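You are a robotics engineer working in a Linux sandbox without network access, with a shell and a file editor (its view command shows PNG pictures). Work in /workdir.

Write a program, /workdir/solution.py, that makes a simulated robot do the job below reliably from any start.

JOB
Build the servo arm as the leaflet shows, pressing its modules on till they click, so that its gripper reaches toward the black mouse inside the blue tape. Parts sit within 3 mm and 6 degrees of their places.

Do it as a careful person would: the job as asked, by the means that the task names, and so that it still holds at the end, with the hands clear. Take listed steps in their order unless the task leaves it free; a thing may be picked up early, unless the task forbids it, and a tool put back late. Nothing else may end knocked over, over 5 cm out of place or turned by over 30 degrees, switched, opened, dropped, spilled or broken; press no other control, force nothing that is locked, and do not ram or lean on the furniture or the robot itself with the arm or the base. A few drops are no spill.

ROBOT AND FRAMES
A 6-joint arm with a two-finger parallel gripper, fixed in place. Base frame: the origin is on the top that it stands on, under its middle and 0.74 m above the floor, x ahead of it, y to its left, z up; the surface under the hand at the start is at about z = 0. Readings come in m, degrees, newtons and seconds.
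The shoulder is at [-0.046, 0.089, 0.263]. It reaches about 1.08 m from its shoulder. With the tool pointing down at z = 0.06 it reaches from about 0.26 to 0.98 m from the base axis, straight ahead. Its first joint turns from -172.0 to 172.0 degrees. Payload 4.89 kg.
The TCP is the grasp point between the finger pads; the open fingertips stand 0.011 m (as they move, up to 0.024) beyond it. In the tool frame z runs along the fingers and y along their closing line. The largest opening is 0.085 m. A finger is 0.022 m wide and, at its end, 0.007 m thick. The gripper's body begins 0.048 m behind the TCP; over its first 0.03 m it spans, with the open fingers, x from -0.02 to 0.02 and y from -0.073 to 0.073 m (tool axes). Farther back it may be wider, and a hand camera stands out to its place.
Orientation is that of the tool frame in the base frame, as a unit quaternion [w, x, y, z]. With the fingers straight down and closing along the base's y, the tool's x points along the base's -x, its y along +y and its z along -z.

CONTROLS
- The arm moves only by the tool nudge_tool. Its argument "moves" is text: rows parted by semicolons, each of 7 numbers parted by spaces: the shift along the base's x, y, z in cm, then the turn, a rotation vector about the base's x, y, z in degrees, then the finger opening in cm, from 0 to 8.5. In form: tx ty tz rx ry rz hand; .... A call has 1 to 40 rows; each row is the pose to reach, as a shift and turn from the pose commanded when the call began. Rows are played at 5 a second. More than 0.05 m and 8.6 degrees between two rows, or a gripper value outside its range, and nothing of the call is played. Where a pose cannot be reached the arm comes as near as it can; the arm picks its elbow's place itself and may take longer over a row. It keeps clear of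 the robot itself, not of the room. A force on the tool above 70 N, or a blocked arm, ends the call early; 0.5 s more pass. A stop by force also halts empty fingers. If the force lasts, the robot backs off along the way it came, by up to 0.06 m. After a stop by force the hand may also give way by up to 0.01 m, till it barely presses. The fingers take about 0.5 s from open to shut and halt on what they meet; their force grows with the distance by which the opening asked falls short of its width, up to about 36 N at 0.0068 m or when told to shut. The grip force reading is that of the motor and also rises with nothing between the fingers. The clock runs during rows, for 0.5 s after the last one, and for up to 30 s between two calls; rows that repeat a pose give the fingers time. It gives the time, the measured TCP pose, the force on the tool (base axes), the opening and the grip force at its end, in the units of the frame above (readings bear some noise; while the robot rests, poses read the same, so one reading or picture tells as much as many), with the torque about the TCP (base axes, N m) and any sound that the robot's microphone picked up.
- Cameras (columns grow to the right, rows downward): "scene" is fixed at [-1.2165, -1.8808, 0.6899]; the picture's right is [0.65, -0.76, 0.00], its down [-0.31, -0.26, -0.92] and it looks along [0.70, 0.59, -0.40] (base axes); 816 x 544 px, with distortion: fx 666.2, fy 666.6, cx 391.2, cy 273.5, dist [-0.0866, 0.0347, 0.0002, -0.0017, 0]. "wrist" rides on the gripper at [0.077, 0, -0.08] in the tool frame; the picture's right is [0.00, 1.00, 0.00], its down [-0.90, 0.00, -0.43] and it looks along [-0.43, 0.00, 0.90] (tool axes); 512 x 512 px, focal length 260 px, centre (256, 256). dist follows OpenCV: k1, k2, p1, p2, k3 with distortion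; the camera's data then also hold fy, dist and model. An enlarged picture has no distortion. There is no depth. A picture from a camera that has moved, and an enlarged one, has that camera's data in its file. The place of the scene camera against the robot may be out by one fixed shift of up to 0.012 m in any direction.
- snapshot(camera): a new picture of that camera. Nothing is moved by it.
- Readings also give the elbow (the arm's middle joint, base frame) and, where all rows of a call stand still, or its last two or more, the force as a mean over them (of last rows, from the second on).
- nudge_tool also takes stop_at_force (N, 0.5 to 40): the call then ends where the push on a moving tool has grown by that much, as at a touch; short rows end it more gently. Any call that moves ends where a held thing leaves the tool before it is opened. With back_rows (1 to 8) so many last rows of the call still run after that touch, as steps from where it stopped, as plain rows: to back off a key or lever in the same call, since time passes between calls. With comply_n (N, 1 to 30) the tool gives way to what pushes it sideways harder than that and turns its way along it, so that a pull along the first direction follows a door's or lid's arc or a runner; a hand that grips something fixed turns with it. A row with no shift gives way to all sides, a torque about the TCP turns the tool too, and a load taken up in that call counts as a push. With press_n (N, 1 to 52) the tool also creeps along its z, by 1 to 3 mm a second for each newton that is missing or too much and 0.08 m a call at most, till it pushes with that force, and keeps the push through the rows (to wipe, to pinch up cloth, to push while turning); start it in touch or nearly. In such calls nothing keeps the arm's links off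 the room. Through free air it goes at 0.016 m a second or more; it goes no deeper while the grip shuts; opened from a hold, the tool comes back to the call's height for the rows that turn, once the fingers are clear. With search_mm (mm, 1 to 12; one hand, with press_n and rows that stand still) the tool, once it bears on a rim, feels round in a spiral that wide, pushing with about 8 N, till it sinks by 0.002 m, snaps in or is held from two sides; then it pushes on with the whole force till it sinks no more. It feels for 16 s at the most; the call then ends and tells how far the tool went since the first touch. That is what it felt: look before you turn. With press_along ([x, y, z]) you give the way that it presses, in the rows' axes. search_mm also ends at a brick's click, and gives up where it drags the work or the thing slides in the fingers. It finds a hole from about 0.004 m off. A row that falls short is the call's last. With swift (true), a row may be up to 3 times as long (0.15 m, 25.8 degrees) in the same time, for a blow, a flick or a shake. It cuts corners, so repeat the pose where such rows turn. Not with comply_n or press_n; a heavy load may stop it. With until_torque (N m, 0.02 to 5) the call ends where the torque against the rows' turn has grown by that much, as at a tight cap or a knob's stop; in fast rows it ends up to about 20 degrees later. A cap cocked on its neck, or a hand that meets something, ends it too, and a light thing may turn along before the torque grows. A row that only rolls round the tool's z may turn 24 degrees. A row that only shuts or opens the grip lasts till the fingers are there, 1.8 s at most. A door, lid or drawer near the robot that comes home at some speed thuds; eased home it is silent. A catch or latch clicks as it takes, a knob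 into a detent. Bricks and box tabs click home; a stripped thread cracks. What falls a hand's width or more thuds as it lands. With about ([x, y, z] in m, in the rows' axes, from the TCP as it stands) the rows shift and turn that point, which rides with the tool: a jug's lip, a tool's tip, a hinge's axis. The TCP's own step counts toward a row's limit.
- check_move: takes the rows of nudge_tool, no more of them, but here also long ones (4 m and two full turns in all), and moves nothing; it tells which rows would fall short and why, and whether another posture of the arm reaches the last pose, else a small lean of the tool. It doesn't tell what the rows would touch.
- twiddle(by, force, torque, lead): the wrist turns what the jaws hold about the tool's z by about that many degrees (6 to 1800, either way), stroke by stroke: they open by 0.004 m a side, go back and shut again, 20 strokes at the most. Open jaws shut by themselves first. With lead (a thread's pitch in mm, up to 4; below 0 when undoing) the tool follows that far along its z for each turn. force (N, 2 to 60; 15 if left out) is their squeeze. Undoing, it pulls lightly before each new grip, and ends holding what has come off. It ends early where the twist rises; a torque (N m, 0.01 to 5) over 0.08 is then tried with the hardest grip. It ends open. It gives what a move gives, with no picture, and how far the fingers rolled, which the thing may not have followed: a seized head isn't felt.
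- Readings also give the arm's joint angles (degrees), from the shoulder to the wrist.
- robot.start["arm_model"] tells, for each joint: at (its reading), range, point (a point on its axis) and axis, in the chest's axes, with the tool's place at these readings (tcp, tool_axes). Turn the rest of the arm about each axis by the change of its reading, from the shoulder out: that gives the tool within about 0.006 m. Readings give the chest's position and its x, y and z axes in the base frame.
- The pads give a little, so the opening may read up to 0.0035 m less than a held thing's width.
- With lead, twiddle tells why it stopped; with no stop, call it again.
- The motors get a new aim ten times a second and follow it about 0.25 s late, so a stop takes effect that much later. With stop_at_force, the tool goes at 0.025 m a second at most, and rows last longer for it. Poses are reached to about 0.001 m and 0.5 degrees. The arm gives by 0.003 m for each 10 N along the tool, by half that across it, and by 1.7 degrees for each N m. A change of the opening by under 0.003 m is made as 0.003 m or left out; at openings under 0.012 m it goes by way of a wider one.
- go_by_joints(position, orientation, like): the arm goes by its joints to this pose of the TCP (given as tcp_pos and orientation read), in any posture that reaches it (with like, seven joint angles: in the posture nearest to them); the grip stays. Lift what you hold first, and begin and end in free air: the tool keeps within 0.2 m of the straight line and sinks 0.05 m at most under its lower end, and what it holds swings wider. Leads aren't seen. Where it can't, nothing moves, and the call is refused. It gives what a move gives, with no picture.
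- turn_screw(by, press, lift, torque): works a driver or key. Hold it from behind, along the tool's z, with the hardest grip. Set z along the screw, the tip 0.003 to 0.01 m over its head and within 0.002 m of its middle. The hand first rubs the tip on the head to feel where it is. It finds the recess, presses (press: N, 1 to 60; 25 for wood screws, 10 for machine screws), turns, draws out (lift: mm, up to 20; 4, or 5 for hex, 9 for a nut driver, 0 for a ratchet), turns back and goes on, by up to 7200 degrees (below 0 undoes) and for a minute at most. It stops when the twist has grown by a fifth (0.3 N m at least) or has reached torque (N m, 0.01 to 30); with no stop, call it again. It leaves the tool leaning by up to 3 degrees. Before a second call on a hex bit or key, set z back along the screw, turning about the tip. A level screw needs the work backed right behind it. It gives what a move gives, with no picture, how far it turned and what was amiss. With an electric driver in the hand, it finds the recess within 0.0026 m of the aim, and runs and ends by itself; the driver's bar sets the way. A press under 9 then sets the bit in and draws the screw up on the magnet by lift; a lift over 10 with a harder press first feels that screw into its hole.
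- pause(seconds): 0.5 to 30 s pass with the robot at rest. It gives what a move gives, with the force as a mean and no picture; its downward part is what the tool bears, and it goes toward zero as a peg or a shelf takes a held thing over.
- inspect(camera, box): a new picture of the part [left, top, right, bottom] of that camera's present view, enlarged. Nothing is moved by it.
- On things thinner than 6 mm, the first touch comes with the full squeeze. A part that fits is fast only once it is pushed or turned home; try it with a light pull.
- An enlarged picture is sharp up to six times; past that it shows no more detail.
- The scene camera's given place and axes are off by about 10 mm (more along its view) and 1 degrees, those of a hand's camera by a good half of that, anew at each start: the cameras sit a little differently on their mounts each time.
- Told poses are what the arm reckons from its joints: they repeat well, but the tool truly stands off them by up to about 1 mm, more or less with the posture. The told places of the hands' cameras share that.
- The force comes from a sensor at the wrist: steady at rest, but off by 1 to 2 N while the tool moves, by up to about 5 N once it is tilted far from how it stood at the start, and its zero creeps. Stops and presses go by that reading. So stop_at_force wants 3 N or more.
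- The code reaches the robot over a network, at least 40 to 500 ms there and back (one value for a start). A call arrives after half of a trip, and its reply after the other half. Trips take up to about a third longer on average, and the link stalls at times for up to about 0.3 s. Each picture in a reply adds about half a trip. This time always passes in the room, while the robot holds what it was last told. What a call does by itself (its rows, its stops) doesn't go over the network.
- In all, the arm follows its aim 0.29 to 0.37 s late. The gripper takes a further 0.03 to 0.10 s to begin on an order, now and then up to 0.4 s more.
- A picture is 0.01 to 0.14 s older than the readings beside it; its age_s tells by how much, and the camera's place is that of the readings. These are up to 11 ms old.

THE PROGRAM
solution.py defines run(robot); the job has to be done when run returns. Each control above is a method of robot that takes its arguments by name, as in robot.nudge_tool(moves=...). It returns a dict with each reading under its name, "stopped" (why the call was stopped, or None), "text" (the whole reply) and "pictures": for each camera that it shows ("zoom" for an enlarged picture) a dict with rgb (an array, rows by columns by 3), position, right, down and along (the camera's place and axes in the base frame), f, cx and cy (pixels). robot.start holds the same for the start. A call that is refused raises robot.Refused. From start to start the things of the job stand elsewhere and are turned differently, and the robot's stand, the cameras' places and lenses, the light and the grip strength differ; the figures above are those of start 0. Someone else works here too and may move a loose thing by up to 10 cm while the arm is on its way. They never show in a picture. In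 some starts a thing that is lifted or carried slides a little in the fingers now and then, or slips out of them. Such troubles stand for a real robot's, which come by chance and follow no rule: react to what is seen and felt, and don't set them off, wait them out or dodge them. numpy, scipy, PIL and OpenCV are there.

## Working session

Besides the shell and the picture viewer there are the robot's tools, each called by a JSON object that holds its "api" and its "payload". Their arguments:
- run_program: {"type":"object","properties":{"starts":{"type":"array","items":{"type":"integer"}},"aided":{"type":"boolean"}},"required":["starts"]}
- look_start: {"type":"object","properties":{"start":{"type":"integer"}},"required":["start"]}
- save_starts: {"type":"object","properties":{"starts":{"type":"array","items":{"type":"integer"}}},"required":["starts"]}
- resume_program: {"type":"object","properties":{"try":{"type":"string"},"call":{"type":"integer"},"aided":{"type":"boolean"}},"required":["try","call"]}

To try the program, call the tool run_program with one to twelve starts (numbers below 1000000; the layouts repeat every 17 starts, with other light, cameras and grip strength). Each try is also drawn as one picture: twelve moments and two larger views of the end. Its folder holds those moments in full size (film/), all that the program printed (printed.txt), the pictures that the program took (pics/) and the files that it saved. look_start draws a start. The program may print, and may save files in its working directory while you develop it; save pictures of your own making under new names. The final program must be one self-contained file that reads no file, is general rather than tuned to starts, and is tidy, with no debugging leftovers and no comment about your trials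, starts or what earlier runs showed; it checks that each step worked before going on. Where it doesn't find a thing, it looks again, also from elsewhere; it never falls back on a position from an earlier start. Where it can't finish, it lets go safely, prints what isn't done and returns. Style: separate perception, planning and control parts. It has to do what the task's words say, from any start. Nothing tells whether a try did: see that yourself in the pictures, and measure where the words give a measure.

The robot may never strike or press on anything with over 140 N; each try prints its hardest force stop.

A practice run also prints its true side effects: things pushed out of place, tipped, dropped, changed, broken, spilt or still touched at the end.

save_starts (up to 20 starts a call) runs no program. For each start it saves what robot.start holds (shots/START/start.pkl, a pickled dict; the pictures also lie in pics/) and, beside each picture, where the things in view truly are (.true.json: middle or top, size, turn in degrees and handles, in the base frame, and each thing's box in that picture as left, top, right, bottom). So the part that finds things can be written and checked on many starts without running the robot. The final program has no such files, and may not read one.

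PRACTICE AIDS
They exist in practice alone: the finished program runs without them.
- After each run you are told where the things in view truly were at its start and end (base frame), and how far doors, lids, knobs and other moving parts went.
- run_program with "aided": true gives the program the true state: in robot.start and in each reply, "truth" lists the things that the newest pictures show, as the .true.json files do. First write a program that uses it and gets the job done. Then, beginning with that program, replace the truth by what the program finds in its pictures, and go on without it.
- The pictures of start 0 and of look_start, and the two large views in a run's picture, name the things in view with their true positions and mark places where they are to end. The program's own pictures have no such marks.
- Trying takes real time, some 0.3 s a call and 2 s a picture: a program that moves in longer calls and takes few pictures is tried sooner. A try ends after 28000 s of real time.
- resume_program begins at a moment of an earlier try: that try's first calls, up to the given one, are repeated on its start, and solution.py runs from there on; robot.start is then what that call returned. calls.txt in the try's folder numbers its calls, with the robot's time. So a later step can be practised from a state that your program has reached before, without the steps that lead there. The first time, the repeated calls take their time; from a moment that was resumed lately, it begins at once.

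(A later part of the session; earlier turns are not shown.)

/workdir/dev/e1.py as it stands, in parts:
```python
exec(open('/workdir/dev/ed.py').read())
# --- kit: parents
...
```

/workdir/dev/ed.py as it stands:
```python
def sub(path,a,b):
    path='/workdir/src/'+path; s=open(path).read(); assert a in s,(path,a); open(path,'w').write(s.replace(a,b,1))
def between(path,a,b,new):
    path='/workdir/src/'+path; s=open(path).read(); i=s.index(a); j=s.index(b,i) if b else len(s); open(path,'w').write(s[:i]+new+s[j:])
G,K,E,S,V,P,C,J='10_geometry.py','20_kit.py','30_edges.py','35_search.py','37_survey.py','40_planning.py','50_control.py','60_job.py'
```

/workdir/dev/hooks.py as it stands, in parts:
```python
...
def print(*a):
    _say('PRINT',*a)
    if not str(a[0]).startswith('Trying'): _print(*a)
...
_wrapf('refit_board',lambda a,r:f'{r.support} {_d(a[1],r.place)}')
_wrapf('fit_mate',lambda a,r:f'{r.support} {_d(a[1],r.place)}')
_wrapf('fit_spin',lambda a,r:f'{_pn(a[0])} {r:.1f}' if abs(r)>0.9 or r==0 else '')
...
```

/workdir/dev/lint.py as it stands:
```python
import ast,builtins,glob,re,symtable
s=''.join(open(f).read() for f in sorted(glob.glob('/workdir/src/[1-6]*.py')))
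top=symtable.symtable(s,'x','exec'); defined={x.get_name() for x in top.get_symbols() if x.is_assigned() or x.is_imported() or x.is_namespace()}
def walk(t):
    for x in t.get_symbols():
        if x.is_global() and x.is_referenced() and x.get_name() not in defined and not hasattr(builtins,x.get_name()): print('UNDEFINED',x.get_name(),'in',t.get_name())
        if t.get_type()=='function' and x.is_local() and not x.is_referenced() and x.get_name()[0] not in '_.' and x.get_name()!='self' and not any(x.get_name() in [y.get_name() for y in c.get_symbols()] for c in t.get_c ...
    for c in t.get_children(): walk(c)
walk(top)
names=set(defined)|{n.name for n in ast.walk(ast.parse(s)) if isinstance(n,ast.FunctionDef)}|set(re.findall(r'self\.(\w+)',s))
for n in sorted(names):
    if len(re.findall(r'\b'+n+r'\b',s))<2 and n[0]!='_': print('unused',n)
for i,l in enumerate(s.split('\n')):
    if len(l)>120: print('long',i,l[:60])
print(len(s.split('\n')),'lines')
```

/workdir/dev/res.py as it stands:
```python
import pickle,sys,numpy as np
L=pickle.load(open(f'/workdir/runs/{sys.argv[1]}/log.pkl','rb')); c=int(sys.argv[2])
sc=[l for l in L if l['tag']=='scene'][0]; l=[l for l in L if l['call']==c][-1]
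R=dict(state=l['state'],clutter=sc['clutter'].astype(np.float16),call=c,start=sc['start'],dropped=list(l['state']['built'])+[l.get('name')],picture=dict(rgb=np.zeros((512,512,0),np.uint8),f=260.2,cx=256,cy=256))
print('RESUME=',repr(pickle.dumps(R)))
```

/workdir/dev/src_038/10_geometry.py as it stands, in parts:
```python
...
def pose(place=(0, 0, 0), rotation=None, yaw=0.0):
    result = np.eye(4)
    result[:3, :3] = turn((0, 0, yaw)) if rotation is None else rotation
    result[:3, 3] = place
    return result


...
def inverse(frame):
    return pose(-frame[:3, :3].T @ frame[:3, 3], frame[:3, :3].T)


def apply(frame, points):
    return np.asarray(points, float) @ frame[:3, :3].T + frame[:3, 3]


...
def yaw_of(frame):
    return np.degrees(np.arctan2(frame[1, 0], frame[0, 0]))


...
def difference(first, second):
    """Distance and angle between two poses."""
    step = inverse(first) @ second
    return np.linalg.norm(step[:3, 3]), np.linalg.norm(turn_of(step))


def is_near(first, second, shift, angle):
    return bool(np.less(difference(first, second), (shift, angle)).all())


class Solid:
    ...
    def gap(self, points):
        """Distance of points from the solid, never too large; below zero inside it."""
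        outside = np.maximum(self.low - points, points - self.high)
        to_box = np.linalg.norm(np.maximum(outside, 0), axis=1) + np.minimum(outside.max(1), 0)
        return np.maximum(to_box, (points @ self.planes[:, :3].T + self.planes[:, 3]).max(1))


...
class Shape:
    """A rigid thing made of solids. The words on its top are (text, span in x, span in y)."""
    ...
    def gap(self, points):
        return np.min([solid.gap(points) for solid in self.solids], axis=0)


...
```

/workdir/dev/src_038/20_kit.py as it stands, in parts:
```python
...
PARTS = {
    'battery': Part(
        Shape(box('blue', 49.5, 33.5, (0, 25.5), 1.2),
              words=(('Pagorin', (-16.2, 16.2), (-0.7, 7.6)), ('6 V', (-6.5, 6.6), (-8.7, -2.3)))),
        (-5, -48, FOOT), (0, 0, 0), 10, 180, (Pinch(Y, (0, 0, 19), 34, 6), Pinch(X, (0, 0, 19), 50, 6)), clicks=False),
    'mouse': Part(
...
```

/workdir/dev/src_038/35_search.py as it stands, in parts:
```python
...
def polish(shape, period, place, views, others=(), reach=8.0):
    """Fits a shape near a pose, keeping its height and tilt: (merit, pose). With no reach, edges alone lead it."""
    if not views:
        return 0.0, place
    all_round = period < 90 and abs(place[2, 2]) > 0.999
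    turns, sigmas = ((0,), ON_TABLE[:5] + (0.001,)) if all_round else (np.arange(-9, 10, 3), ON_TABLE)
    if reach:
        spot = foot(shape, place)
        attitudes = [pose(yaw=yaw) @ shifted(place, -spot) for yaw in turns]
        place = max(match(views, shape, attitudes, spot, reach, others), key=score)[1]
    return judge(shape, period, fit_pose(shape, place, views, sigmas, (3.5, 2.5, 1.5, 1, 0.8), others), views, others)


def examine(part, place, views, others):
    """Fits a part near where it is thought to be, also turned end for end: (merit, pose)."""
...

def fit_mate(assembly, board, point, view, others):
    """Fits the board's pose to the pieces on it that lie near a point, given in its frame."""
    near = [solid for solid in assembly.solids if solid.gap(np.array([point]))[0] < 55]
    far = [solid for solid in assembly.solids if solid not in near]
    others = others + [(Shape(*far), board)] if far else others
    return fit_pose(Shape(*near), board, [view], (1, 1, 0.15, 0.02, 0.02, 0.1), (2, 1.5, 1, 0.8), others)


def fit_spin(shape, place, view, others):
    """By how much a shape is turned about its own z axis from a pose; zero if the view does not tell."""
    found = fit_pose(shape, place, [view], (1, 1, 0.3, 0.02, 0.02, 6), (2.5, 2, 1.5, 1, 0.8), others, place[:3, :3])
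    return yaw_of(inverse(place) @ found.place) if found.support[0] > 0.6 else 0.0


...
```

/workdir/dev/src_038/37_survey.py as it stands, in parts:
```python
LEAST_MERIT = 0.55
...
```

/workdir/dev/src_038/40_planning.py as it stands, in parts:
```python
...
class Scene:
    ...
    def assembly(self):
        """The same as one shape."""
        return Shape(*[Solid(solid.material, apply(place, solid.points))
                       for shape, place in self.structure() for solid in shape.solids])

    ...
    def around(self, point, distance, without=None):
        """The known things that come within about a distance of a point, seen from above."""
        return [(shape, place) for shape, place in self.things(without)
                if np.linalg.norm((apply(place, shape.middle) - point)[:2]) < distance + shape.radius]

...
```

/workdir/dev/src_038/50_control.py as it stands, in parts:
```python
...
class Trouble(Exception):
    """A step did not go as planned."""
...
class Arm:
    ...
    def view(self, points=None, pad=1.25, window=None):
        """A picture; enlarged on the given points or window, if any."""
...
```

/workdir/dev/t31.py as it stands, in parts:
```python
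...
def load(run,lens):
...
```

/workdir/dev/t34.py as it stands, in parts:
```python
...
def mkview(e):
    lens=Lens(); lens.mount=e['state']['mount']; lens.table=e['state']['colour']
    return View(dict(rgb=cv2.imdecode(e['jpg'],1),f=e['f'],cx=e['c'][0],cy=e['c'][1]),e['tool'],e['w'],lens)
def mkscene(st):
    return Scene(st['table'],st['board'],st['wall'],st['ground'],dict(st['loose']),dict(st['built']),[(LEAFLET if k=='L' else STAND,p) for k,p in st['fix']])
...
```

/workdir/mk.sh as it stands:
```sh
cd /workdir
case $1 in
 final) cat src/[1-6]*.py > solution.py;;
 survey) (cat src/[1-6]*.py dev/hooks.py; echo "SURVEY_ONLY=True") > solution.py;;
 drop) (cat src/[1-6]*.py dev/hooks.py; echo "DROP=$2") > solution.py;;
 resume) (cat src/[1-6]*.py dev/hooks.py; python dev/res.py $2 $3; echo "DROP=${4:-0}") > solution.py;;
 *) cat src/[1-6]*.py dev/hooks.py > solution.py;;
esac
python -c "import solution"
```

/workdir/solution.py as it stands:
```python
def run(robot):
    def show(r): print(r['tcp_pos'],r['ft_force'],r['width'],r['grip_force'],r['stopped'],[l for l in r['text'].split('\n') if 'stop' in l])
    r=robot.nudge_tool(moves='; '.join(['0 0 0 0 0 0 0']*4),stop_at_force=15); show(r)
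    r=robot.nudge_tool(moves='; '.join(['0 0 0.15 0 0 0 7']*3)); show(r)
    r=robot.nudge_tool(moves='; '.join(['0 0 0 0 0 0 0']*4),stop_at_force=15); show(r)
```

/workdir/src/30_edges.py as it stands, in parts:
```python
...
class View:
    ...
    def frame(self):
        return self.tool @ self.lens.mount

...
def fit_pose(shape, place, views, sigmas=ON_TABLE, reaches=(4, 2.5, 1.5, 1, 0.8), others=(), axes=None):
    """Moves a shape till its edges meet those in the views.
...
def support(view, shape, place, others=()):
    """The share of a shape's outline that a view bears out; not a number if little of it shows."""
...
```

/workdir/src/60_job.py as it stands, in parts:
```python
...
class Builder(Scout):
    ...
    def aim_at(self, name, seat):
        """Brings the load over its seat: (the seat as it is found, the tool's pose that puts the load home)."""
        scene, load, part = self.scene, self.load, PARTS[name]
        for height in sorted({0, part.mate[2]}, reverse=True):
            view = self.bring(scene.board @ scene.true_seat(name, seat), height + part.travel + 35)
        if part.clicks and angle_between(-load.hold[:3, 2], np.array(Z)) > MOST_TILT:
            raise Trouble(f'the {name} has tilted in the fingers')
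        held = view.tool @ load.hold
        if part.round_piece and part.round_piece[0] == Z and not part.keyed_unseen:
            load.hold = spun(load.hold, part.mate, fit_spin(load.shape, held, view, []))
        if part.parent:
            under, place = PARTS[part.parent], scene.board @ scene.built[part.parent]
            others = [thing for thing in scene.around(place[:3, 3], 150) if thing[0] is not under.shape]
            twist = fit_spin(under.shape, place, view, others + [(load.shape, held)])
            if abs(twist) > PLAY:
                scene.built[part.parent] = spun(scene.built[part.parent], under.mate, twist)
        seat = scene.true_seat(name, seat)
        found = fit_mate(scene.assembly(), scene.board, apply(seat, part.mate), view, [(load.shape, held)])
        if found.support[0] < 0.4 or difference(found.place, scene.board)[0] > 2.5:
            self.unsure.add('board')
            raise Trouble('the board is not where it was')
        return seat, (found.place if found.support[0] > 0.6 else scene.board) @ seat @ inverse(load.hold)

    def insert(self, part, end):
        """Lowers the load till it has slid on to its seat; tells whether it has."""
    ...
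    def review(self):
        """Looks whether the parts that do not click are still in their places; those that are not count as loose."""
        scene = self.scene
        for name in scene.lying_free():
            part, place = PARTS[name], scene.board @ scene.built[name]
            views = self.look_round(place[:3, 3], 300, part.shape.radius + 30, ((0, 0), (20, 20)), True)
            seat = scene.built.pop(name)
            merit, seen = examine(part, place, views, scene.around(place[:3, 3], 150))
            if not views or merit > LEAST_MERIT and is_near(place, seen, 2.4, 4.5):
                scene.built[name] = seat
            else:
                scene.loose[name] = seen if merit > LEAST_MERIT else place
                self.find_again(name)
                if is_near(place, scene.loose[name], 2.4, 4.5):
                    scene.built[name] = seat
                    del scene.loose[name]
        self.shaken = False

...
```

```bash
cd /workdir && python - <<'E'
exec(open('dev/ed.py').read())
between(S,'def fit_mate(','def fit_spin','''def fit_mate(assembly, board, point, views, others, farthest):
    """Fits the board's pose to the pieces on it that lie near a point, given in its frame.

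    Their edges are sought up to some distance from where they are expected; a near fit is preferred.
    """
    near = [solid for solid in assembly.solids if solid.gap(np.array([point]))[0] < 55]
    far = [solid for solid in assembly.solids if solid not in near]
    others = others + [(Shape(*far), board)] if far else others
    trials = ((1, (2,)), (3, (4, 3, 2)), (3, (6, 4, 3, 2)))
    fits = [fit_pose(Shape(*near), board, views, (free, free, 0.15, 0.02, 0.02, 0.1), (*reaches, 1.5, 1, 0.8), others)
            for free, reaches in trials if reaches[0] <= farthest]
    return max(fits, key=lambda fit: np.nan_to_num(fit.support).mean() - 0.01 * difference(fit.place, board)[0])


''')
sub(J,'''        found = fit_mate(scene.assembly(), scene.board, apply(seat, part.mate), view, [(load.shape, held)])
        if found.support[0] < 0.4 or difference(found.place, scene.board)[0] > 2.5:
            self.unsure.add('board')
            raise Trouble('the board is not where it was')
        return seat, (found.place if found.support[0] > 0.6 else scene.board) @ seat @ inverse(load.hold)
''','''        return seat, self.board_under(part, seat, view) @ seat @ inverse(load.hold)

    def board_under(self, part, seat, view):
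        """The board's pose as a view of the load over its seat shows it; a clear view of its deck corrects it."""
        scene, others = self.scene, [(part.shape, view.tool @ self.load.hold)]
        found = fit_mate(scene.assembly(), scene.board, apply(seat, part.mate), [view], others, 4 if part.parent else 6)
        clear = found.support[0] > 0.88 and not part.parent
        if found.support[0] < 0.4 or difference(found.place, scene.board)[0] > (6 if clear else 3):
            self.unsure.add('board')
            raise Trouble('the board is not where it was')
        if clear:
            scene.board = pose(np.r_[found.place[:2, 3], scene.table], yaw=yaw_of(found.place))
        return found.place if found.support[0] > 0.6 else scene.board
''')
sub(J,'''            seat = scene.built.pop(name)
            merit, seen = examine(part, place, views, scene.around(place[:3, 3], 150))
            if not views or merit > LEAST_MERIT and is_near(place, seen, 2.4, 4.5):
''','''            if not views:
                continue
            seat = scene.built.pop(name)
            merit, seen = examine(part, place, views, scene.around(place[:3, 3], 150))
            board = fit_mate(scene.assembly(), scene.board, seat[:3, 3], views, [(part.shape, seen)], 4)
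            if np.nan_to_num(board.support).mean() > 0.7:
                place = board.place @ seat
            if merit > LEAST_MERIT and is_near(place, seen, 2.4, 4.5):
''')
E
cat > dev/t36.py <<'E'
import sys
sys.path.insert(0,'/workdir/dev')
from t34 import *
for f in sorted(glob.glob('/workdir/runs/0[234]*/log.pkl')):
    try: L=pickle.load(open(f,'rb'))
    except Exception: continue
    R=[e for e in L if e['tag']=='<listcomp>' or e['tag']=='look_round']
    if not L or len(L[-1]['state']['built'])<12 or not L[-1].get('truth') or 'arm base board' not in L[-1]['truth']: continue
    T=L[-1]['truth']; B=T['arm base board']; b=pose(np.array(B['centre'])*1000,yaw=B['yaw']); s=f'{f[14:-8]:16s}'
    for name,E in (('battery',R[-4:-2]),('mouse',R[-2:])):
        sc=mkscene(E[0]['state']); views=[mkview(e) for e in E]; part=PARTS[name]
        if name not in sc.built: continue
        seat=sc.built.pop(name); place=sc.board@seat
        merit,seen=examine(part,place,views,sc.around(place[:3,3],150))
        board=fit_mate(sc.assembly(),sc.board,seat[:3,3],views,[(part.shape,seen)],4)
        d=apply(inverse(b),np.array(T[name]['centre'])*1000)[:2]-part.seat[:2]
        s+=f' | {name} {merit:.2f} sup {board.support} true {d.round(1)} abs {(inverse(sc.board)@seen-seat)[:2,3].round(1)} rel {(inverse(board.place)@seen-seat)[:3,3].round(1)}'
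    print(s)
E
python dev/t36.py
```

```text
021_start0       | battery 1.09 sup [0.93 0.87] true [1. 0.] abs [ 0.6 -0.7] rel [ 0.1 -0.5 -0.1] | mouse 0.83 sup [0.99 0.98] true [1. 0.] abs [ 0.5 -0. ] rel [ 0.6 -0.2 -0. ]
021_start1       | battery 1.08 sup [0.89 0.85] true [0. 0.] abs [ 0.4 -0.6] rel [ 0.1 -0.4 -0.1] | mouse 0.83 sup [0.98 0.96] true [0. 0.] abs [ 0.6 -1.2] rel [ 0.4 -0.7  0.1]
022_start2       | battery 1.07 sup [0.91 0.88] true [ 0.1 -0.8] abs [ 0.  -0.7] rel [-0.1 -0.7 -0.1] | mouse 0.81 sup [0.98 0.98] true [-0.6 -0.4] abs [0.6 0.4] rel [ 0.3 -0.   0.2]
022_start3       | battery 1.09 sup [0.89 0.83] true [0. 0.] abs [ 0.4 -0.8] rel [-0.2 -0.4 -0. ] | mouse 0.85 sup [1.   0.97] true [0. 0.] abs [ 0.7 -0.8] rel [ 0.1 -0.2  0. ]
022_start4       | battery 1.09 sup [0.91 0.85] true [0.1 0.6] abs [-0.  -0.4] rel [-0.2 -0.3  0. ] | mouse 0.82 sup [0.98 0.97] true [0.1 0.4] abs [ 0.9 -0.3] rel [ 0.7  0.3 -0.3]
022_start6       | battery 1.08 sup [0.91 0.84] true [0.1 0.6] abs [-0.6 -0.5] rel [-0.6 -0.1 -0. ] | mouse 0.82 sup [0.99 0.97] true [0.1 0.4] abs [0.3 0.2] rel [ 0.5  0.2 -0. ]
022_start7       | battery 1.07 sup [0.91 0.86] true [ 0.8 -0.1] abs [ 0.6 -0.8] rel [ 0.1 -0.5 -0.3] | mouse 0.84 sup [0.99 0.99] true [0.1 0.4] abs [-0.3 -0.9] rel [-0.3 -0.2  0.1]
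022_start8       | battery 1.09 sup [0.88 0.82] true [1. 0.] abs [ 0.5 -0.5] rel [ 0.2 -0.1 -0. ] | mouse 0.86 sup [1.   0.79] true [0. 0.] abs [ 0.1 -0.5] rel [0. 0. 0.]
023_start12      | battery 1.09 sup [0.91 0.84] true [1. 1.] abs [-0.   1.6] rel [0.2 0.  0. ] | mouse 0.84 sup [0.99 0.97] true [ 0. -1.] abs [-0.4 -0.2] rel [ 0.3 -1.5  0.1]
023_start13      | battery 1.09 sup [0.9  0.77] true [1. 0.] abs [ 0.6 -0.4] rel [ 0.2 -0.5 -0.1] | mouse 0.82 sup [0.99 0.97] true [0. 0.] abs [0.5 0.3] rel [-0.   0.3 -0.1]
023_start14      | battery 1.06 sup [0.9 0.8] true [0. 0.] abs [0.4 0. ] rel [-0.2 -0.3 -0.1] | mouse 0.85 sup [1.   0.97] true [0. 0.] abs [ 0.1 -0.3] rel [ 0.   0.1 -0. ]
023_start15      | battery 1.08 sup [0.93 0.76] true [0. 0.] abs [ 0.  -0.2] rel [-0.5 -0.1 -0.1] | mouse 0.82 sup [0.94 0.81] true [0. 0.] abs [ 0.4 -0.3] rel [-0.2 -0.2  0.2]
023_start16      | battery 1.09 sup [0.93 0.85] true [0. 0.] abs [-0.  -0.1] rel [-0.1 -0.  -0.1] | mouse 0.84 sup [0.99 0.97] true [0. 0.] abs [ 0.8 -0.3] rel [ 0.3 -0.2 -0.3]
023_start9       | battery 1.08 sup [0.91 0.86] true [ 0.1 -0.8] abs [ 0.6 -0.6] rel [-0.1 -0.6 -0.1] | mouse 0.83 sup [0.99 0.81] true [ 0.1 -1.1] abs [ 0.3 -0.3] rel [ 0.3 -0.4  0.2]
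024_start10      | battery 1.07 sup [0.91 0.83] true [0. 0.] abs [ 0.5 -0.5] rel [ 0.2 -0.4  0. ] | mouse 0.82 sup [0.99 0.98] true [0. 0.] abs [-0.2 -0.1] rel [ 0.1 -0.3 -0.1]
024_start11      | battery 1.08 sup [0.91 0.84] true [ 0.1 -0.8] abs [-0.4 -0.6] rel [-0.5 -0.8 -0.1] | mouse 0.83 sup [0.97 1.  ] true [-0.6 -0.4] abs [-0.6 -0.8] rel [-0.4 -0.9  0.3]
024_start12      | battery 1.08 sup [0.91 0.85] true [1. 0.] abs [ 0.7 -0.5] rel [ 0.2 -0.7 -0. ] | mouse 0.86 sup [1.   0.97] true [0. 0.] abs [ 0.2 -0.3] rel [-0.1 -0.5  0. ]
024_start5       | battery 1.09 sup [0.91 0.83] true [1. 0.] abs [ 0.4 -0.5] rel [ 0.1 -0.4 -0. ] | mouse 0.85 sup [1.   0.98] true [0. 0.] abs [ 0.3 -0.2] rel [ 0.  -0.3  0.1]
025_start17      | battery 1.09 sup [0.91 0.83] true [0. 0.] abs [ 0.2 -0.8] rel [ 0.1 -0.7 -0.1] | mouse 0.82 sup [0.98 0.97] true [0. 0.] abs [0.5 0.1] rel [ 0.5  0.1 -0.1]
025_start19      | battery 1.06 sup [0.92 0.87] true [ 0.8 -0.1] abs [0.4 0.1] rel [ 0.1 -0.3 -0.1] | mouse 0.82 sup [0.99 0.8 ] true [ 0.9 -0.4] abs [ 1.6 -0. ] rel [ 1.3 -0.   0.1]
025_start21      | battery 1.09 sup [0.9  0.84] true [0.1 0.6] abs [-0.7 -0.1] rel [-0.5 -0.1  0. ] | mouse 0.82 sup [0.99 0.96] true [ 0.9 -0.4] abs [-0.2 -0.3] rel [ 0.2 -0.8  0.1]
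026_start23      | battery 1.10 sup [0.9  0.82] true [0.1 0.6] abs [ 0.6 -0.1] rel [-0.1 -0.3 -0. ] | mouse 0.84 sup [0.98 0.98] true [0.1 0.4] abs [ 0.7 -0.3] rel [ 0.6  0.1 -0. ]
026_start25      | battery 1.05 sup [0.92 0.81] true [1. 0.] abs [ 0.8 -0.1] rel [ 0.3  0.  -0.2] | mouse 0.81 sup [0.98 0.97] true [0. 0.] abs [ 0.4 -0.7] rel [ 0.1 -0.1 -0.2]
026_start28      | battery 1.10 sup [0.91 0.86] true [0.1 0.6] abs [ 0.  -0.6] rel [-0.3 -0.5 -0. ] | mouse 0.83 sup [1. 1.] true [0.1 0.4] abs [ 0. -1.] rel [ 0.1 -0.4 -0. ]
036_start30      | battery 1.07 sup [0.92 0.75] true [0. 0.] abs [ 0.7 -0.6] rel [ 0.1 -0.5 -0. ] | mouse 0.79 sup [0.99 0.83] true [0. 0.] abs [-0.1 -0.8] rel [-0.6 -0.4 -0.1]
036_start40      | battery 1.10 sup [0.91 0.84] true [ 0.8 -0.1] abs [ 0.4 -0.5] rel [ 0.1 -0.4 -0.1] | mouse 0.83 sup [1.   0.97] true [0.1 0.4] abs [-0. -0.] rel [0.3 0.4 0.1]
037_start40      | battery 1.10 sup [0.91 0.84] true [ 0.8 -0.1] abs [-0.2 -0.4] rel [-0.5 -0.4 -0. ] | mouse 0.83 sup [0.99 0.97] true [1.6 0.4] abs [1.  0.1] rel [ 1.  -0.1 -0. ]
039_start5000    | battery 1.10 sup [0.92 0.87] true [-0.7 -0.1] abs [0.3 0.2] rel [-0.1  0.1 -0.1] | mouse 0.84 sup [0.99 0.8 ] true [-0.6 -0.4] abs [ 0.6 -0.1] rel [ 0.3  0.  -0.1]
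044_start5005    | battery 1.06 sup [0.89 0.88] true [0.1 0.6] abs [ 0.3 -0. ] rel [ 0.1 -0.4 -0.2] | mouse 0.83 sup [0.98 0.75] true [1.6 0.4] abs [ 0.5 -0.4] rel [ 1.7 -0.9  0.3]
```

```bash
cd /workdir && sed -i "s/^_wrapf('fit_mate',lambda a,r:f'{r.support} {_d(a\[1\],r.place)}')/_wrapf('fit_mate',lambda a,r:f'{r.support} {_d(a[1],r.place)}')/" dev/hooks.py && sh mk.sh && python dev/lint.py | grep -v "unused local"; awk 'length>120' src/*.py
```

```text
unused run
2628 lines
```

{"api": "run_program", "payload": {"starts": [5005,5000], "aided": true}}

```text
start 5005: the program ran to its end; ended at 1167 s after 566 calls; force stops 0; side effects: none; picture: runs/046_start5005/film.png
truly, at the start (base frame, m): arm battery middle [0.489, -0.156, 0.013], turned 115.0 degrees; black mouse middle [0.626, -0.173, 0.016], turned -21.0 degrees; servo controller middle [0.434, -0.094, 0.012], turned -150.0 degrees; red stop button middle [0.537, -0.057, 0.013], turned 13.0 degrees; base servo middle [0.795, -0.557, 0.024], turned 155.0 degrees; turntable middle [0.581, -0.584, 0.012], turned 2.0 degrees; shoulder servo middle [0.959, -0.428, 0.024], turned 71.0 degrees; upper arm link middle [0.875, -0.421, 0.039], turned -140.0 degrees; blue elbow servo middle [0.911, -0.601, 0.024], turned 67.0 degrees; forearm tube middle [0.777, -0.34, 0.013], turned -31.0 degrees; counterweight middle [0.729, -0.746, 0.008], turned -131.0 degrees; wrist servo middle [0.388, -0.014, 0.033], turned -112.0 degrees; small gripper middle [0.294, -0.301, 0.06], turned -112.0 degrees; white camera middle [0.525, -0.499, 0.013], turned -16.0 degrees; green terminal block middle [0.32, 0.041, 0.011], turned -45.0 degrees; green terminal block middle [0.299, 0.097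, 0.011], turned -45.0 degrees
truly, at the end (base frame, m): arm battery middle [0.546, -0.371, 0.029], turned -44.0 degrees; black mouse middle [0.546, -0.257, 0.03], turned -45.0 degrees; servo controller middle [0.605, -0.429, 0.029], turned -44.0 degrees; red stop button middle [0.488, -0.315, 0.03], turned -44.0 degrees; base servo middle [0.654, -0.36, 0.04], turned -45.0 degrees; turntable middle [0.661, -0.367, 0.066], turned -45.0 degrees; shoulder servo middle [0.666, -0.372, 0.091], turned -44.0 degrees; upper arm link middle [0.661, -0.367, 0.144], turned -44.0 degrees; blue elbow servo middle [0.666, -0.372, 0.197], turned -44.0 degrees; forearm tube middle [0.632, -0.34, 0.223], turned -44.0 degrees; counterweight middle [0.682, -0.388, 0.234], turned -44.0 degrees; wrist servo middle [0.563, -0.273, 0.215], turned -44.0 degrees; small gripper middle [0.546, -0.255, 0.162], turned -44.0 degrees; white camera middle [0.564, -0.272, 0.251], turned -45.0 degrees; arm base board middle [0.583, -0.34, 0.019], turned -44.0 degrees
The servo arm is built.
drops 0 slips 0 other retries 1

start 5000: the program ran to its end; ended at 877 s after 492 calls; force stops 0; side effects: none; picture: runs/046_start5000/film.png
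truly, at the start (base frame, m): arm battery middle [0.288, -0.382, 0.013], turned -113.0 degrees; black mouse middle [0.663, -0.21, 0.016], turned -55.0 degrees; servo controller middle [0.374, -0.022, 0.012], turned 142.0 degrees; red stop button middle [0.554, -0.119, 0.013], turned -94.0 degrees; base servo middle [0.942, -0.436, 0.024], turned -115.0 degrees; turntable middle [0.7, -0.742, 0.012], turned 93.0 degrees; shoulder servo middle [0.8, -0.545, 0.024], turned 101.0 degrees; upper arm link middle [0.742, -0.59, 0.039], turned 149.0 degrees; blue elbow servo middle [0.696, -0.526, 0.024], turned 74.0 degrees; forearm tube middle [0.919, -0.573, 0.013], turned 32.0 degrees; counterweight middle [0.527, -0.546, 0.008], turned 154.0 degrees; wrist servo middle [0.459, -0.149, 0.033], turned -79.0 degrees; small gripper middle [0.348, -0.431, 0.06], turned 91.0 degrees; white camera middle [0.494, 0.003, 0.013], turned 40.0 degrees; wooden gripper stand middle [0.332, -0.17, 0.047], turned -45.0 degrees; arm base board middle [0.583, -0.343, 0.019], turned -45.0 degrees
truly, at the end (base frame, m): arm battery middle [0.547, -0.374, 0.029], turned -45.0 degrees; black mouse middle [0.548, -0.258, 0.03], turned -45.0 degrees; servo controller middle [0.605, -0.432, 0.029], turned -45.0 degrees; red stop button middle [0.49, -0.317, 0.03], turned -137.0 degrees; base servo middle [0.654, -0.364, 0.04], turned -45.0 degrees; turntable middle [0.661, -0.371, 0.066], turned 135.0 degrees; shoulder servo middle [0.667, -0.377, 0.091], turned -45.0 degrees; upper arm link middle [0.661, -0.371, 0.144], turned 135.0 degrees; blue elbow servo middle [0.666, -0.376, 0.197], turned -45.0 degrees; forearm tube middle [0.633, -0.343, 0.223], turned -45.0 degrees; counterweight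 middle [0.682, -0.392, 0.234], turned -45.0 degrees; wrist servo middle [0.565, -0.276, 0.215], turned -46.0 degrees; small gripper middle [0.549, -0.258, 0.162], turned 135.0 degrees; white camera middle [0.566, -0.275, 0.251], turned -45.0 degrees; arm base board middle [0.584, -0.343, 0.019], turned -45.0 degrees
The servo arm is built.
drops 0 slips 0 other retries 0
```

```bash
cd /workdir && grep -E "advance|fit_mate|press_n|stop_at|PRINT|TRUTH|refit|slide" runs/046_start5005/log.txt | cut -c1-210 | head -120
```

```text
[82 132s] advance battery
[93 185s]    slide_in_hand [-0.71 -0.14 -0.16] [-0.01  2.71  0.02] (0.0s)
[93 185s]    fit_mate [0.97] [-0.24  1.55  0.31] [-0.01 -0.01  0.02] (0.2s)
[95 190s]       {'stop_at_force': 6} h 15.9 [-0.07 -0.07] F [ 0.4 -0.1 -0.4] Tz 0.0 w 34.0 []
[96 194s]       {'stop_at_force': 5} h 0.3 [0.43 0.33] F [ 1.1 -0.5  0.3] Tz 0.0 w 34.0 ['stopped in row 15: touch']
[99 198s] advance mouse
[110 216s]    slide_in_hand [ 0.37 -0.1  -0.18] [ 0.03 -2.1   0.07] (0.0s)
[110 216s]    fit_mate [0.99] [-0.35  0.08  0.38] [0.01 0.01 0.06] (0.2s)
[112 221s]       {'stop_at_force': 6} h 6.2 [0.42 0.08] F [ 0.2  0.6 -0.1] Tz 0.0 w 51.2 []
[113 223s]       {'stop_at_force': 5} h 1.0 [ 0.42 -0.02] F [-0.3  0.6 -0.1] Tz -0.01 w 51.2 ['stopped in row 6: touch']
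[116 227s] advance stop button
[127 249s]    fit_mate [1.] [ 0.99 -0.47  0.2 ] [-0.    0.   -0.05] (0.3s)
[129 254s]       {'stop_at_force': 6} h 16.6 [0.2  0.01] F [0.2 0.2 0.2] Tz 0.01 w 30.0 []
[130 256s]       {'stop_at_force': 5} h 9.5 [0.3  0.01] F [0.4 0.4 1.6] Tz 0.02 w 30.0 ['stopped in row 8: touch']
[131 259s]       {'press_n': 7} h 9.4 [ 0.4  -0.49] F [-0.7  1.8  5.9] Tz 0.02 w 30.0 []
[132 262s]       {'press_n': 7} h 8.7 [-0.4   0.21] F [-2.7  1.4  6.6] Tz -0.01 w 30.0 []
[133 264s]       {'press_n': 7} h 8.2 [-0.5   0.21] F [-0.5  1.4  6.9] Tz 0.0 w 30.0 []
[134 266s]       {'press_n': 7} h 3.6 [-0.6   0.61] F [ 0.8 -0.1  0.5] Tz 0.02 w 30.0 []
[135 268s]       {'press_n': 12} h -0.4 [-0.7   0.51] F [-2.9  4.  11. ] Tz 0.07 w 30.0 ['heard: snap']
[138 274s] advance controller
[149 295s]    fit_mate [0.98] [0.41 0.55 0.21] [-0.   -0.    0.06] (0.4s)
[150 298s]       {'stop_at_force': 6} h 15.4 [-0.42  0.43] F [0.3 0.1 0.3] Tz 0.0 w 60.0 []
[151 301s]       {'stop_at_force': 5} h 7.8 [-0.22  0.43] F [0.3 0.6 1.2] Tz 0.0 w 60.0 ['stopped in row 8: touch']
[152 303s]       {'press_n': 10} h 0.7 [0.18 0.53] F [0.  3.8 3.7] Tz -0.03 w 60.0 []
[153 305s]       {'press_n': 12} h 0.4 [0.28 0.53] F [-2.4  6.7 10.8] Tz -0.04 w 60.0 []
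[154 307s]       {'press_n': 18} h 0.3 [0.38 0.43] F [-4.   8.4 17.3] Tz -0.04 w 60.0 []
[155 309s]       {'press_n': 22} h -0.6 [0.38 0.83] F [-3.5  9.  19.7] Tz -0.04 w 60.0 ['heard: snap']
[163 324s] advance base servo
[175 351s]       {'stop_at_force': 4}  [ 731.  -494.    28.4] F [ 0.3 -0.2  1.4] Tz 0.02 w 20.0 ['stopped in row 17: touch']
[178 355s] advance base servo
[189 379s]    fit_mate [0.97] [-0.25 -0.41  0.06] [-0. -0. -0.] (0.2s)
[190 382s]       {'stop_at_force': 6} h 27.4 [-0.04 -0.1 ] F [1.  0.8 0.1] Tz 0.01 w 40.0 []
[191 385s]       {'stop_at_force': 5} h 20.7 [-0.04  0.3 ] F [0.6 1.2 0.5] Tz 0.0 w 40.0 ['stopped in row 8: touch']
[192 387s]       {'press_n': 10} h 20.5 [-0.04  0.4 ] F [-2.1  5.8  9.5] Tz -0.02 w 40.0 []
[193 406s]       {'press_n': 10, 'search_mm': 3} h 0.9 [-0.44  5.6 ] F [-4.3  3.4  8.1] Tz 0.18 w 40.0 ['the tool went since the first touch: [-0.0005, 0.0052, -0.0001]']
[194 408s]       {'press_n': 12} h 0.9 [-0.44  5.6 ] F [-4.6  4.  10.3] Tz 0.18 w 40.0 []
[195 410s]       {'press_n': 18} h 0.8 [-0.34  5.6 ] F [-6.8  5.6 16.7] Tz 0.19 w 40.0 []
[196 412s]       {'press_n': 22} h -0.1 [-0.44  5.4 ] F [-8.5  7.  20.3] Tz 0.19 w 40.0 ['heard: snap']
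[204 427s] advance turntable
[207 431s]    TRUTH moved battery [0.545, -0.374, 0.029] -> [0.546, -0.371, 0.029] -44.0 0
[207 431s]    TRUTH moved mouse [0.547, -0.258, 0.03] -> [0.545, -0.256, 0.03] -44.0 0
[207 431s]    TRUTH moved arm base board [0.583, -0.343, 0.019] -> [0.583, -0.34, 0.019] -44.0 0
[215 445s]    TRUTH moved controller [0.605, -0.432, 0.029] -> [0.605, -0.428, 0.029] -44.0 0
[215 445s]    fit_mate [0.91] [-0.65  4.44  0.06] [-0.  -0.   0.1] (0.3s)
[215 445s] PRINT Trying again: the board is not where it was.
[220 458s]       {'stop_at_force': 4} h -0.6 [ 0.7 -0.3] F [0.  0.6 0.6] Tz 0.01 w 56.0 ['stopped in row 21: touch']
[225 470s]    TRUTH moved stop button [0.489, -0.317, 0.075] -> [0.488, -0.315, 0.03] -44.0 0
[231 478s]    refit_board [0.83 0.73 0.77] [-1.99  2.08 -0.14] [-0.01  0.01  0.74] (1.2s)
[240 496s] advance turntable
[251 516s]    fit_mate [0.91] [1.24 1.61 0.04] [-0.   -0.    0.05] (0.2s)
[253 522s]       {'stop_at_force': 6} h 15.9 [-0.04 -0.4 ] F [0.6 0.8 0.1] Tz 0.01 w 55.5 []
[254 524s]       {'stop_at_force': 5} h 7.2 [0.06 0.2 ] F [0.4 0.8 1.2] Tz 0.01 w 55.5 ['stopped in row 9: touch']
[255 526s]       {'press_n': 10} h 7.1 [0.06 0.2 ] F [-2.1  2.9  9.5] Tz 0.01 w 55.5 []
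[256 530s]       {'press_n': 10, 'search_mm': 3} h 1.0 [0.06 0.6 ] F [0.3 0.3 2.2] Tz 0.01 w 55.5 ['the tool went since the first touch: [-0.0001, 0.0004, -0.0061]', 'stopped in row 5: it sank and bears again, 
[257 532s]       {'press_n': 12} h 0.9 [0.16 0.6 ] F [-2.7  2.6 12. ] Tz 0.01 w 55.5 []
[258 534s]       {'press_n': 18} h 0.8 [0.26 0.6 ] F [-4.6  4.2 18.9] Tz 0.01 w 55.5 []
[259 536s]       {'press_n': 22} h 0.7 [0.26 0.6 ] F [-5.5  4.8 21.1] Tz -0.01 w 55.5 []
[260 538s]       {'press_n': 26} h -0.7 [0.06 0.6 ] F [-6.3  5.9 24.9] Tz 0.01 w 55.5 ['heard: snap']
[268 552s] advance shoulder servo
[280 581s]       {'stop_at_force': 4}  [ 783.1 -479.    44. ] F [0.3 0.4 1.2] Tz 0.0 w 40.8 ['stopped in row 16: touch']
[283 585s] advance shoulder servo
[295 613s]    fit_mate [0.91] [0.84 1.33 0.03] [-0.   -0.    0.03] (0.3s)
[297 618s]       {'stop_at_force': 6} h 16.3 [ 0.49 -0.33] F [0.1 0.4 0. ] Tz 0.02 w 42.0 []
[298 621s]       {'stop_at_force': 5} h 9.4 [ 0.09 -0.23] F [0.3 0.4 1.2] Tz 0.03 w 42.0 ['stopped in row 8: touch']
[299 623s]       {'press_n': 10} h 9.3 [ 0.19 -0.23] F [-1.3  1.8  9.3] Tz 0.02 w 42.0 []
[300 627s]       {'press_n': 10, 'search_mm': 3} h 1.9 [-1.11  2.17] F [0.3 0.7 2.2] Tz 0.02 w 42.0 ['the tool went since the first touch: [-0.0012, 0.0022, -0.0075]', 'stopped in row 5: it sank and bears again
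[301 630s]       {'press_n': 12} h 1.6 [-0.51  1.87] F [-1.3  1.8 10.8] Tz 0.0 w 42.0 []
[302 632s]       {'press_n': 18} h 0.5 [-0.51  1.87] F [-1.7  3.2 16. ] Tz 0.0 w 42.0 ['heard: snap']
[310 646s] advance upper arm link
[322 668s]       {'stop_at_force': 4}  [ 727.9 -514.1   44.4] F [0.4 0.5 0.8] Tz 0.0 w 40.8 ['stopped in row 16: touch']
[337 701s]       {'stop_at_force': 4}  [ 761.8 -318.2   27.2] F [-0.1  0.2  0.7] Tz 0.03 w 11.5 ['stopped in row 17: touch']
[356 741s]       {'stop_at_force': 4}  [ 638.5 -621.7   29.3] F [0.2 0.6 1. ] Tz 0.0 w 28.0 ['stopped in row 16: touch']
[371 774s]       {'stop_at_force': 4}  [ 781.3 -452.2   46.8] F [0.2 0.7 0.9] Tz 0.04 w 32.0 ['stopped in row 16: touch']
[374 778s] advance upper arm link
[385 802s]    fit_mate [0.89] [1.24 1.75 0.03] [-0.    0.    0.01] (0.2s)
[387 807s]       {'stop_at_force': 6} h 16.4 [-0.03  0.48] F [-0.2  0.7  0.3] Tz 0.04 w 32.0 []
[388 811s]       {'stop_at_force': 5} h 1.0 [ 0.27 -0.22] F [-0.1  1.3  1.2] Tz 0.05 w 32.0 ['stopped in row 14: touch']
[389 813s]       {'press_n': 12} h 0.8 [ 0.57 -0.32] F [-2.4  2.9 12.9] Tz 0.07 w 32.0 []
[390 815s]       {'press_n': 18} h -0.4 [ 0.87 -0.02] F [-2.7  4.1 15.6] Tz 0.1 w 32.0 ['heard: snap']
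[398 829s] advance elbow servo
[409 852s]    fit_mate [0.97] [ 1.35  1.65 -0.02] [-0.  0.  0.] (0.1s)
[411 857s]       {'stop_at_force': 6} h 16.6 [-0.13  0.37] F [-0.3  0.6 -0.3] Tz 0.05 w 42.0 []
[412 861s]       {'stop_at_force': 5} h 1.5 [-0.03  0.27] F [-0.2  1.6  1.2] Tz 0.05 w 42.0 ['stopped in row 14: touch']
[413 863s]       {'press_n': 12} h 1.3 [0.27 0.17] F [-1.9  2.8 11. ] Tz 0.06 w 42.0 []
[414 865s]       {'press_n': 18} h 0.3 [0.47 0.47] F [-3.4  4.5 17.6] Tz 0.07 w 42.0 ['heard: snap']
[422 879s] advance forearm
[433 904s]    fit_mate [0.69] [ 1.28  1.79 -0.02] [-0.  0.  0.] (0.2s)
[435 910s]       {'stop_at_force': 6} h 16.2 [0.24 0.02] F [0.1 0.5 0.9] Tz 0.04 w 28.0 []
[436 913s]       {'stop_at_force': 5} h 1.9 [0.24 0.02] F [0.  1.  1.4] Tz 0.05 w 28.0 ['stopped in row 14: touch']
[437 916s]       {'press_n': 12} h 1.6 [ 0.54 -0.18] F [-1.6  2.3 10.5] Tz 0.06 w 28.0 []
[438 918s]       {'press_n': 18} h 1.5 [ 0.74 -0.28] F [-2.6  3.4 16.8] Tz 0.07 w 28.0 []
[439 920s]       {'press_n': 22} h 0.7 [0.74 0.32] F [-3.6  4.  20.9] Tz 0.06 w 28.0 ['heard: snap']
[448 936s] advance counterweight
[459 956s]    fit_mate [1.] [1.51 1.91 0.05] [-0.  0.  0.] (0.2s)
[461 962s]       {'stop_at_force': 6} h 15.9 [ 0.36 -0.24] F [ 0.2  0.1 -0.7] Tz 0.04 w 28.0 []
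[462 965s]       {'stop_at_force': 5} h 1.2 [ 0.66 -0.24] F [-0.3  0.3  1.5] Tz 0.03 w 28.0 ['stopped in row 13: touch']
[463 967s]       {'press_n': 12} h 0.7 [ 1.16 -0.64] F [ 0.2 -0.5 11.9] Tz 0.04 w 28.0 []
[464 969s]       {'press_n': 18} h -0.5 [ 1.26 -0.84] F [ 0.1 -0.3 15.6] Tz 0.05 w 28.0 ['heard: snap']
[473 986s] advance wrist servo
[487 1009s]    fit_mate [0.77] [1.24 1.27 0.  ] [-0. -0.  0.] (0.1s)
[489 1014s]       {'stop_at_force': 6} h 16.3 [ 0.08 -0.29] F [-0.4  0.1 -0.3] Tz 0.04 w 28.0 []
[490 1018s]       {'stop_at_force': 5} h -0.0 [0.48 0.11] F [0.3 0.3 1.5] Tz 0.06 w 28.0 ['stopped in row 14: touch']
[491 1020s]       {'press_n': 12} h -0.5 [0.18 0.21] F [-2.1  3.4 10.4] Tz 0.09 w 28.0 []
[492 1022s]       {'press_n': 18} h -0.9 [-0.12  0.51] F [-4.1  5.6 18.8] Tz 0.12 w 28.0 []
[493 1025s]       {'press_n': 22} h -2.1 [-0.12  0.91] F [-4.2  6.  21.3] Tz 0.11 w 28.0 ['heard: snap']
[501 1039s] advance gripper
[515 1062s]    fit_mate [0.97] [1.07 1.61 0.01] [ 0.    0.   -0.01] (0.5s)
[517 1068s]       {'stop_at_force': 6} h 15.9 [0.02 0.31] F [0.2 0.4 0. ] Tz 0.05 w 22.7 []
[518 1071s]       {'stop_at_force': 5} h 7.0 [-0.08  0.71] F [-0.6  0.1 -0.2] Tz 0.04 w 22.7 ['stopped in row 9: touch']
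[519 1073s]       {'press_n': 10} h -0.4 [-0.18  1.01] F [-4.1  4.   9.8] Tz 0.03 w 22.7 []
[520 1075s]       {'press_n': 12} h -0.8 [-0.28  1.11] F [-4.7  4.2 11.6] Tz 0.03 w 22.7 []
[521 1077s]       {'press_n': 18} h -2.2 [-0.38  0.81] F [-6.5  7.1 17.4] Tz 0.03 w 22.7 ['heard: snap']
[528 1090s] advance camera
[539 1109s]    fit_mate [0.94] [0.61 2.16 0.01] [-0.   -0.   -0.07] (0.5s)
[541 1115s]       {'stop_at_force': 6} h 15.7 [ 0.19 -0.1 ] F [-0.3  0.2 -0.1] Tz 0.05 w 24.0 []
[542 1119s]       {'stop_at_force': 5} h -0.1 [ 0.49 -0.2 ] F [-0.7  0.6  4. ] Tz 0.05 w 24.0 []
[543 1121s]       {'press_n': 12} h -0.6 [0.49 0.  ] F [-3.   2.9 11.5] Tz 0.06 w 24.0 []
[544 1123s]       {'press_n': 18} h -2.1 [0.09 0.6 ] F [-4.   3.8 16.2] Tz 0.09 w 24.0 ['heard: snap']
[558 1146s]    fit_mate [0.93 0.86] [0.92 0.16 0.13] [-0.   -0.   -0.06] (0.7s)
[564 1159s]    fit_mate [0.99 0.77] [-0.28  1.15 -0.08] [-0.01  0.01 -0.1 ] (0.8s)
```

```bash
cd /workdir && cat mk.sh && sh mk.sh final && python dev/lint.py | grep -v "unused local"; wc -l solution.py; cp solution.py dev/final_047.py; rm -rf dev/src_047; cp -r src dev/src_047; grep -n -i -E "truth|open\(|pickle|debug|hook|start [0-9]|TODO" solution.py | head
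```

```text
cd /workdir
case $1 in
 final) cat src/[1-6]*.py > solution.py;;
 survey) (cat src/[1-6]*.py dev/hooks.py; echo "SURVEY_ONLY=True") > solution.py;;
 drop) (cat src/[1-6]*.py dev/hooks.py; echo "DROP=$2") > solution.py;;
 resume) (cat src/[1-6]*.py dev/hooks.py; python dev/res.py $2 $3; echo "DROP=${4:-0}") > solution.py;;
 *) cat src/[1-6]*.py dev/hooks.py > solution.py;;
esac
python -c "import solution"
unused run
2628 lines
2627 solution.py
```

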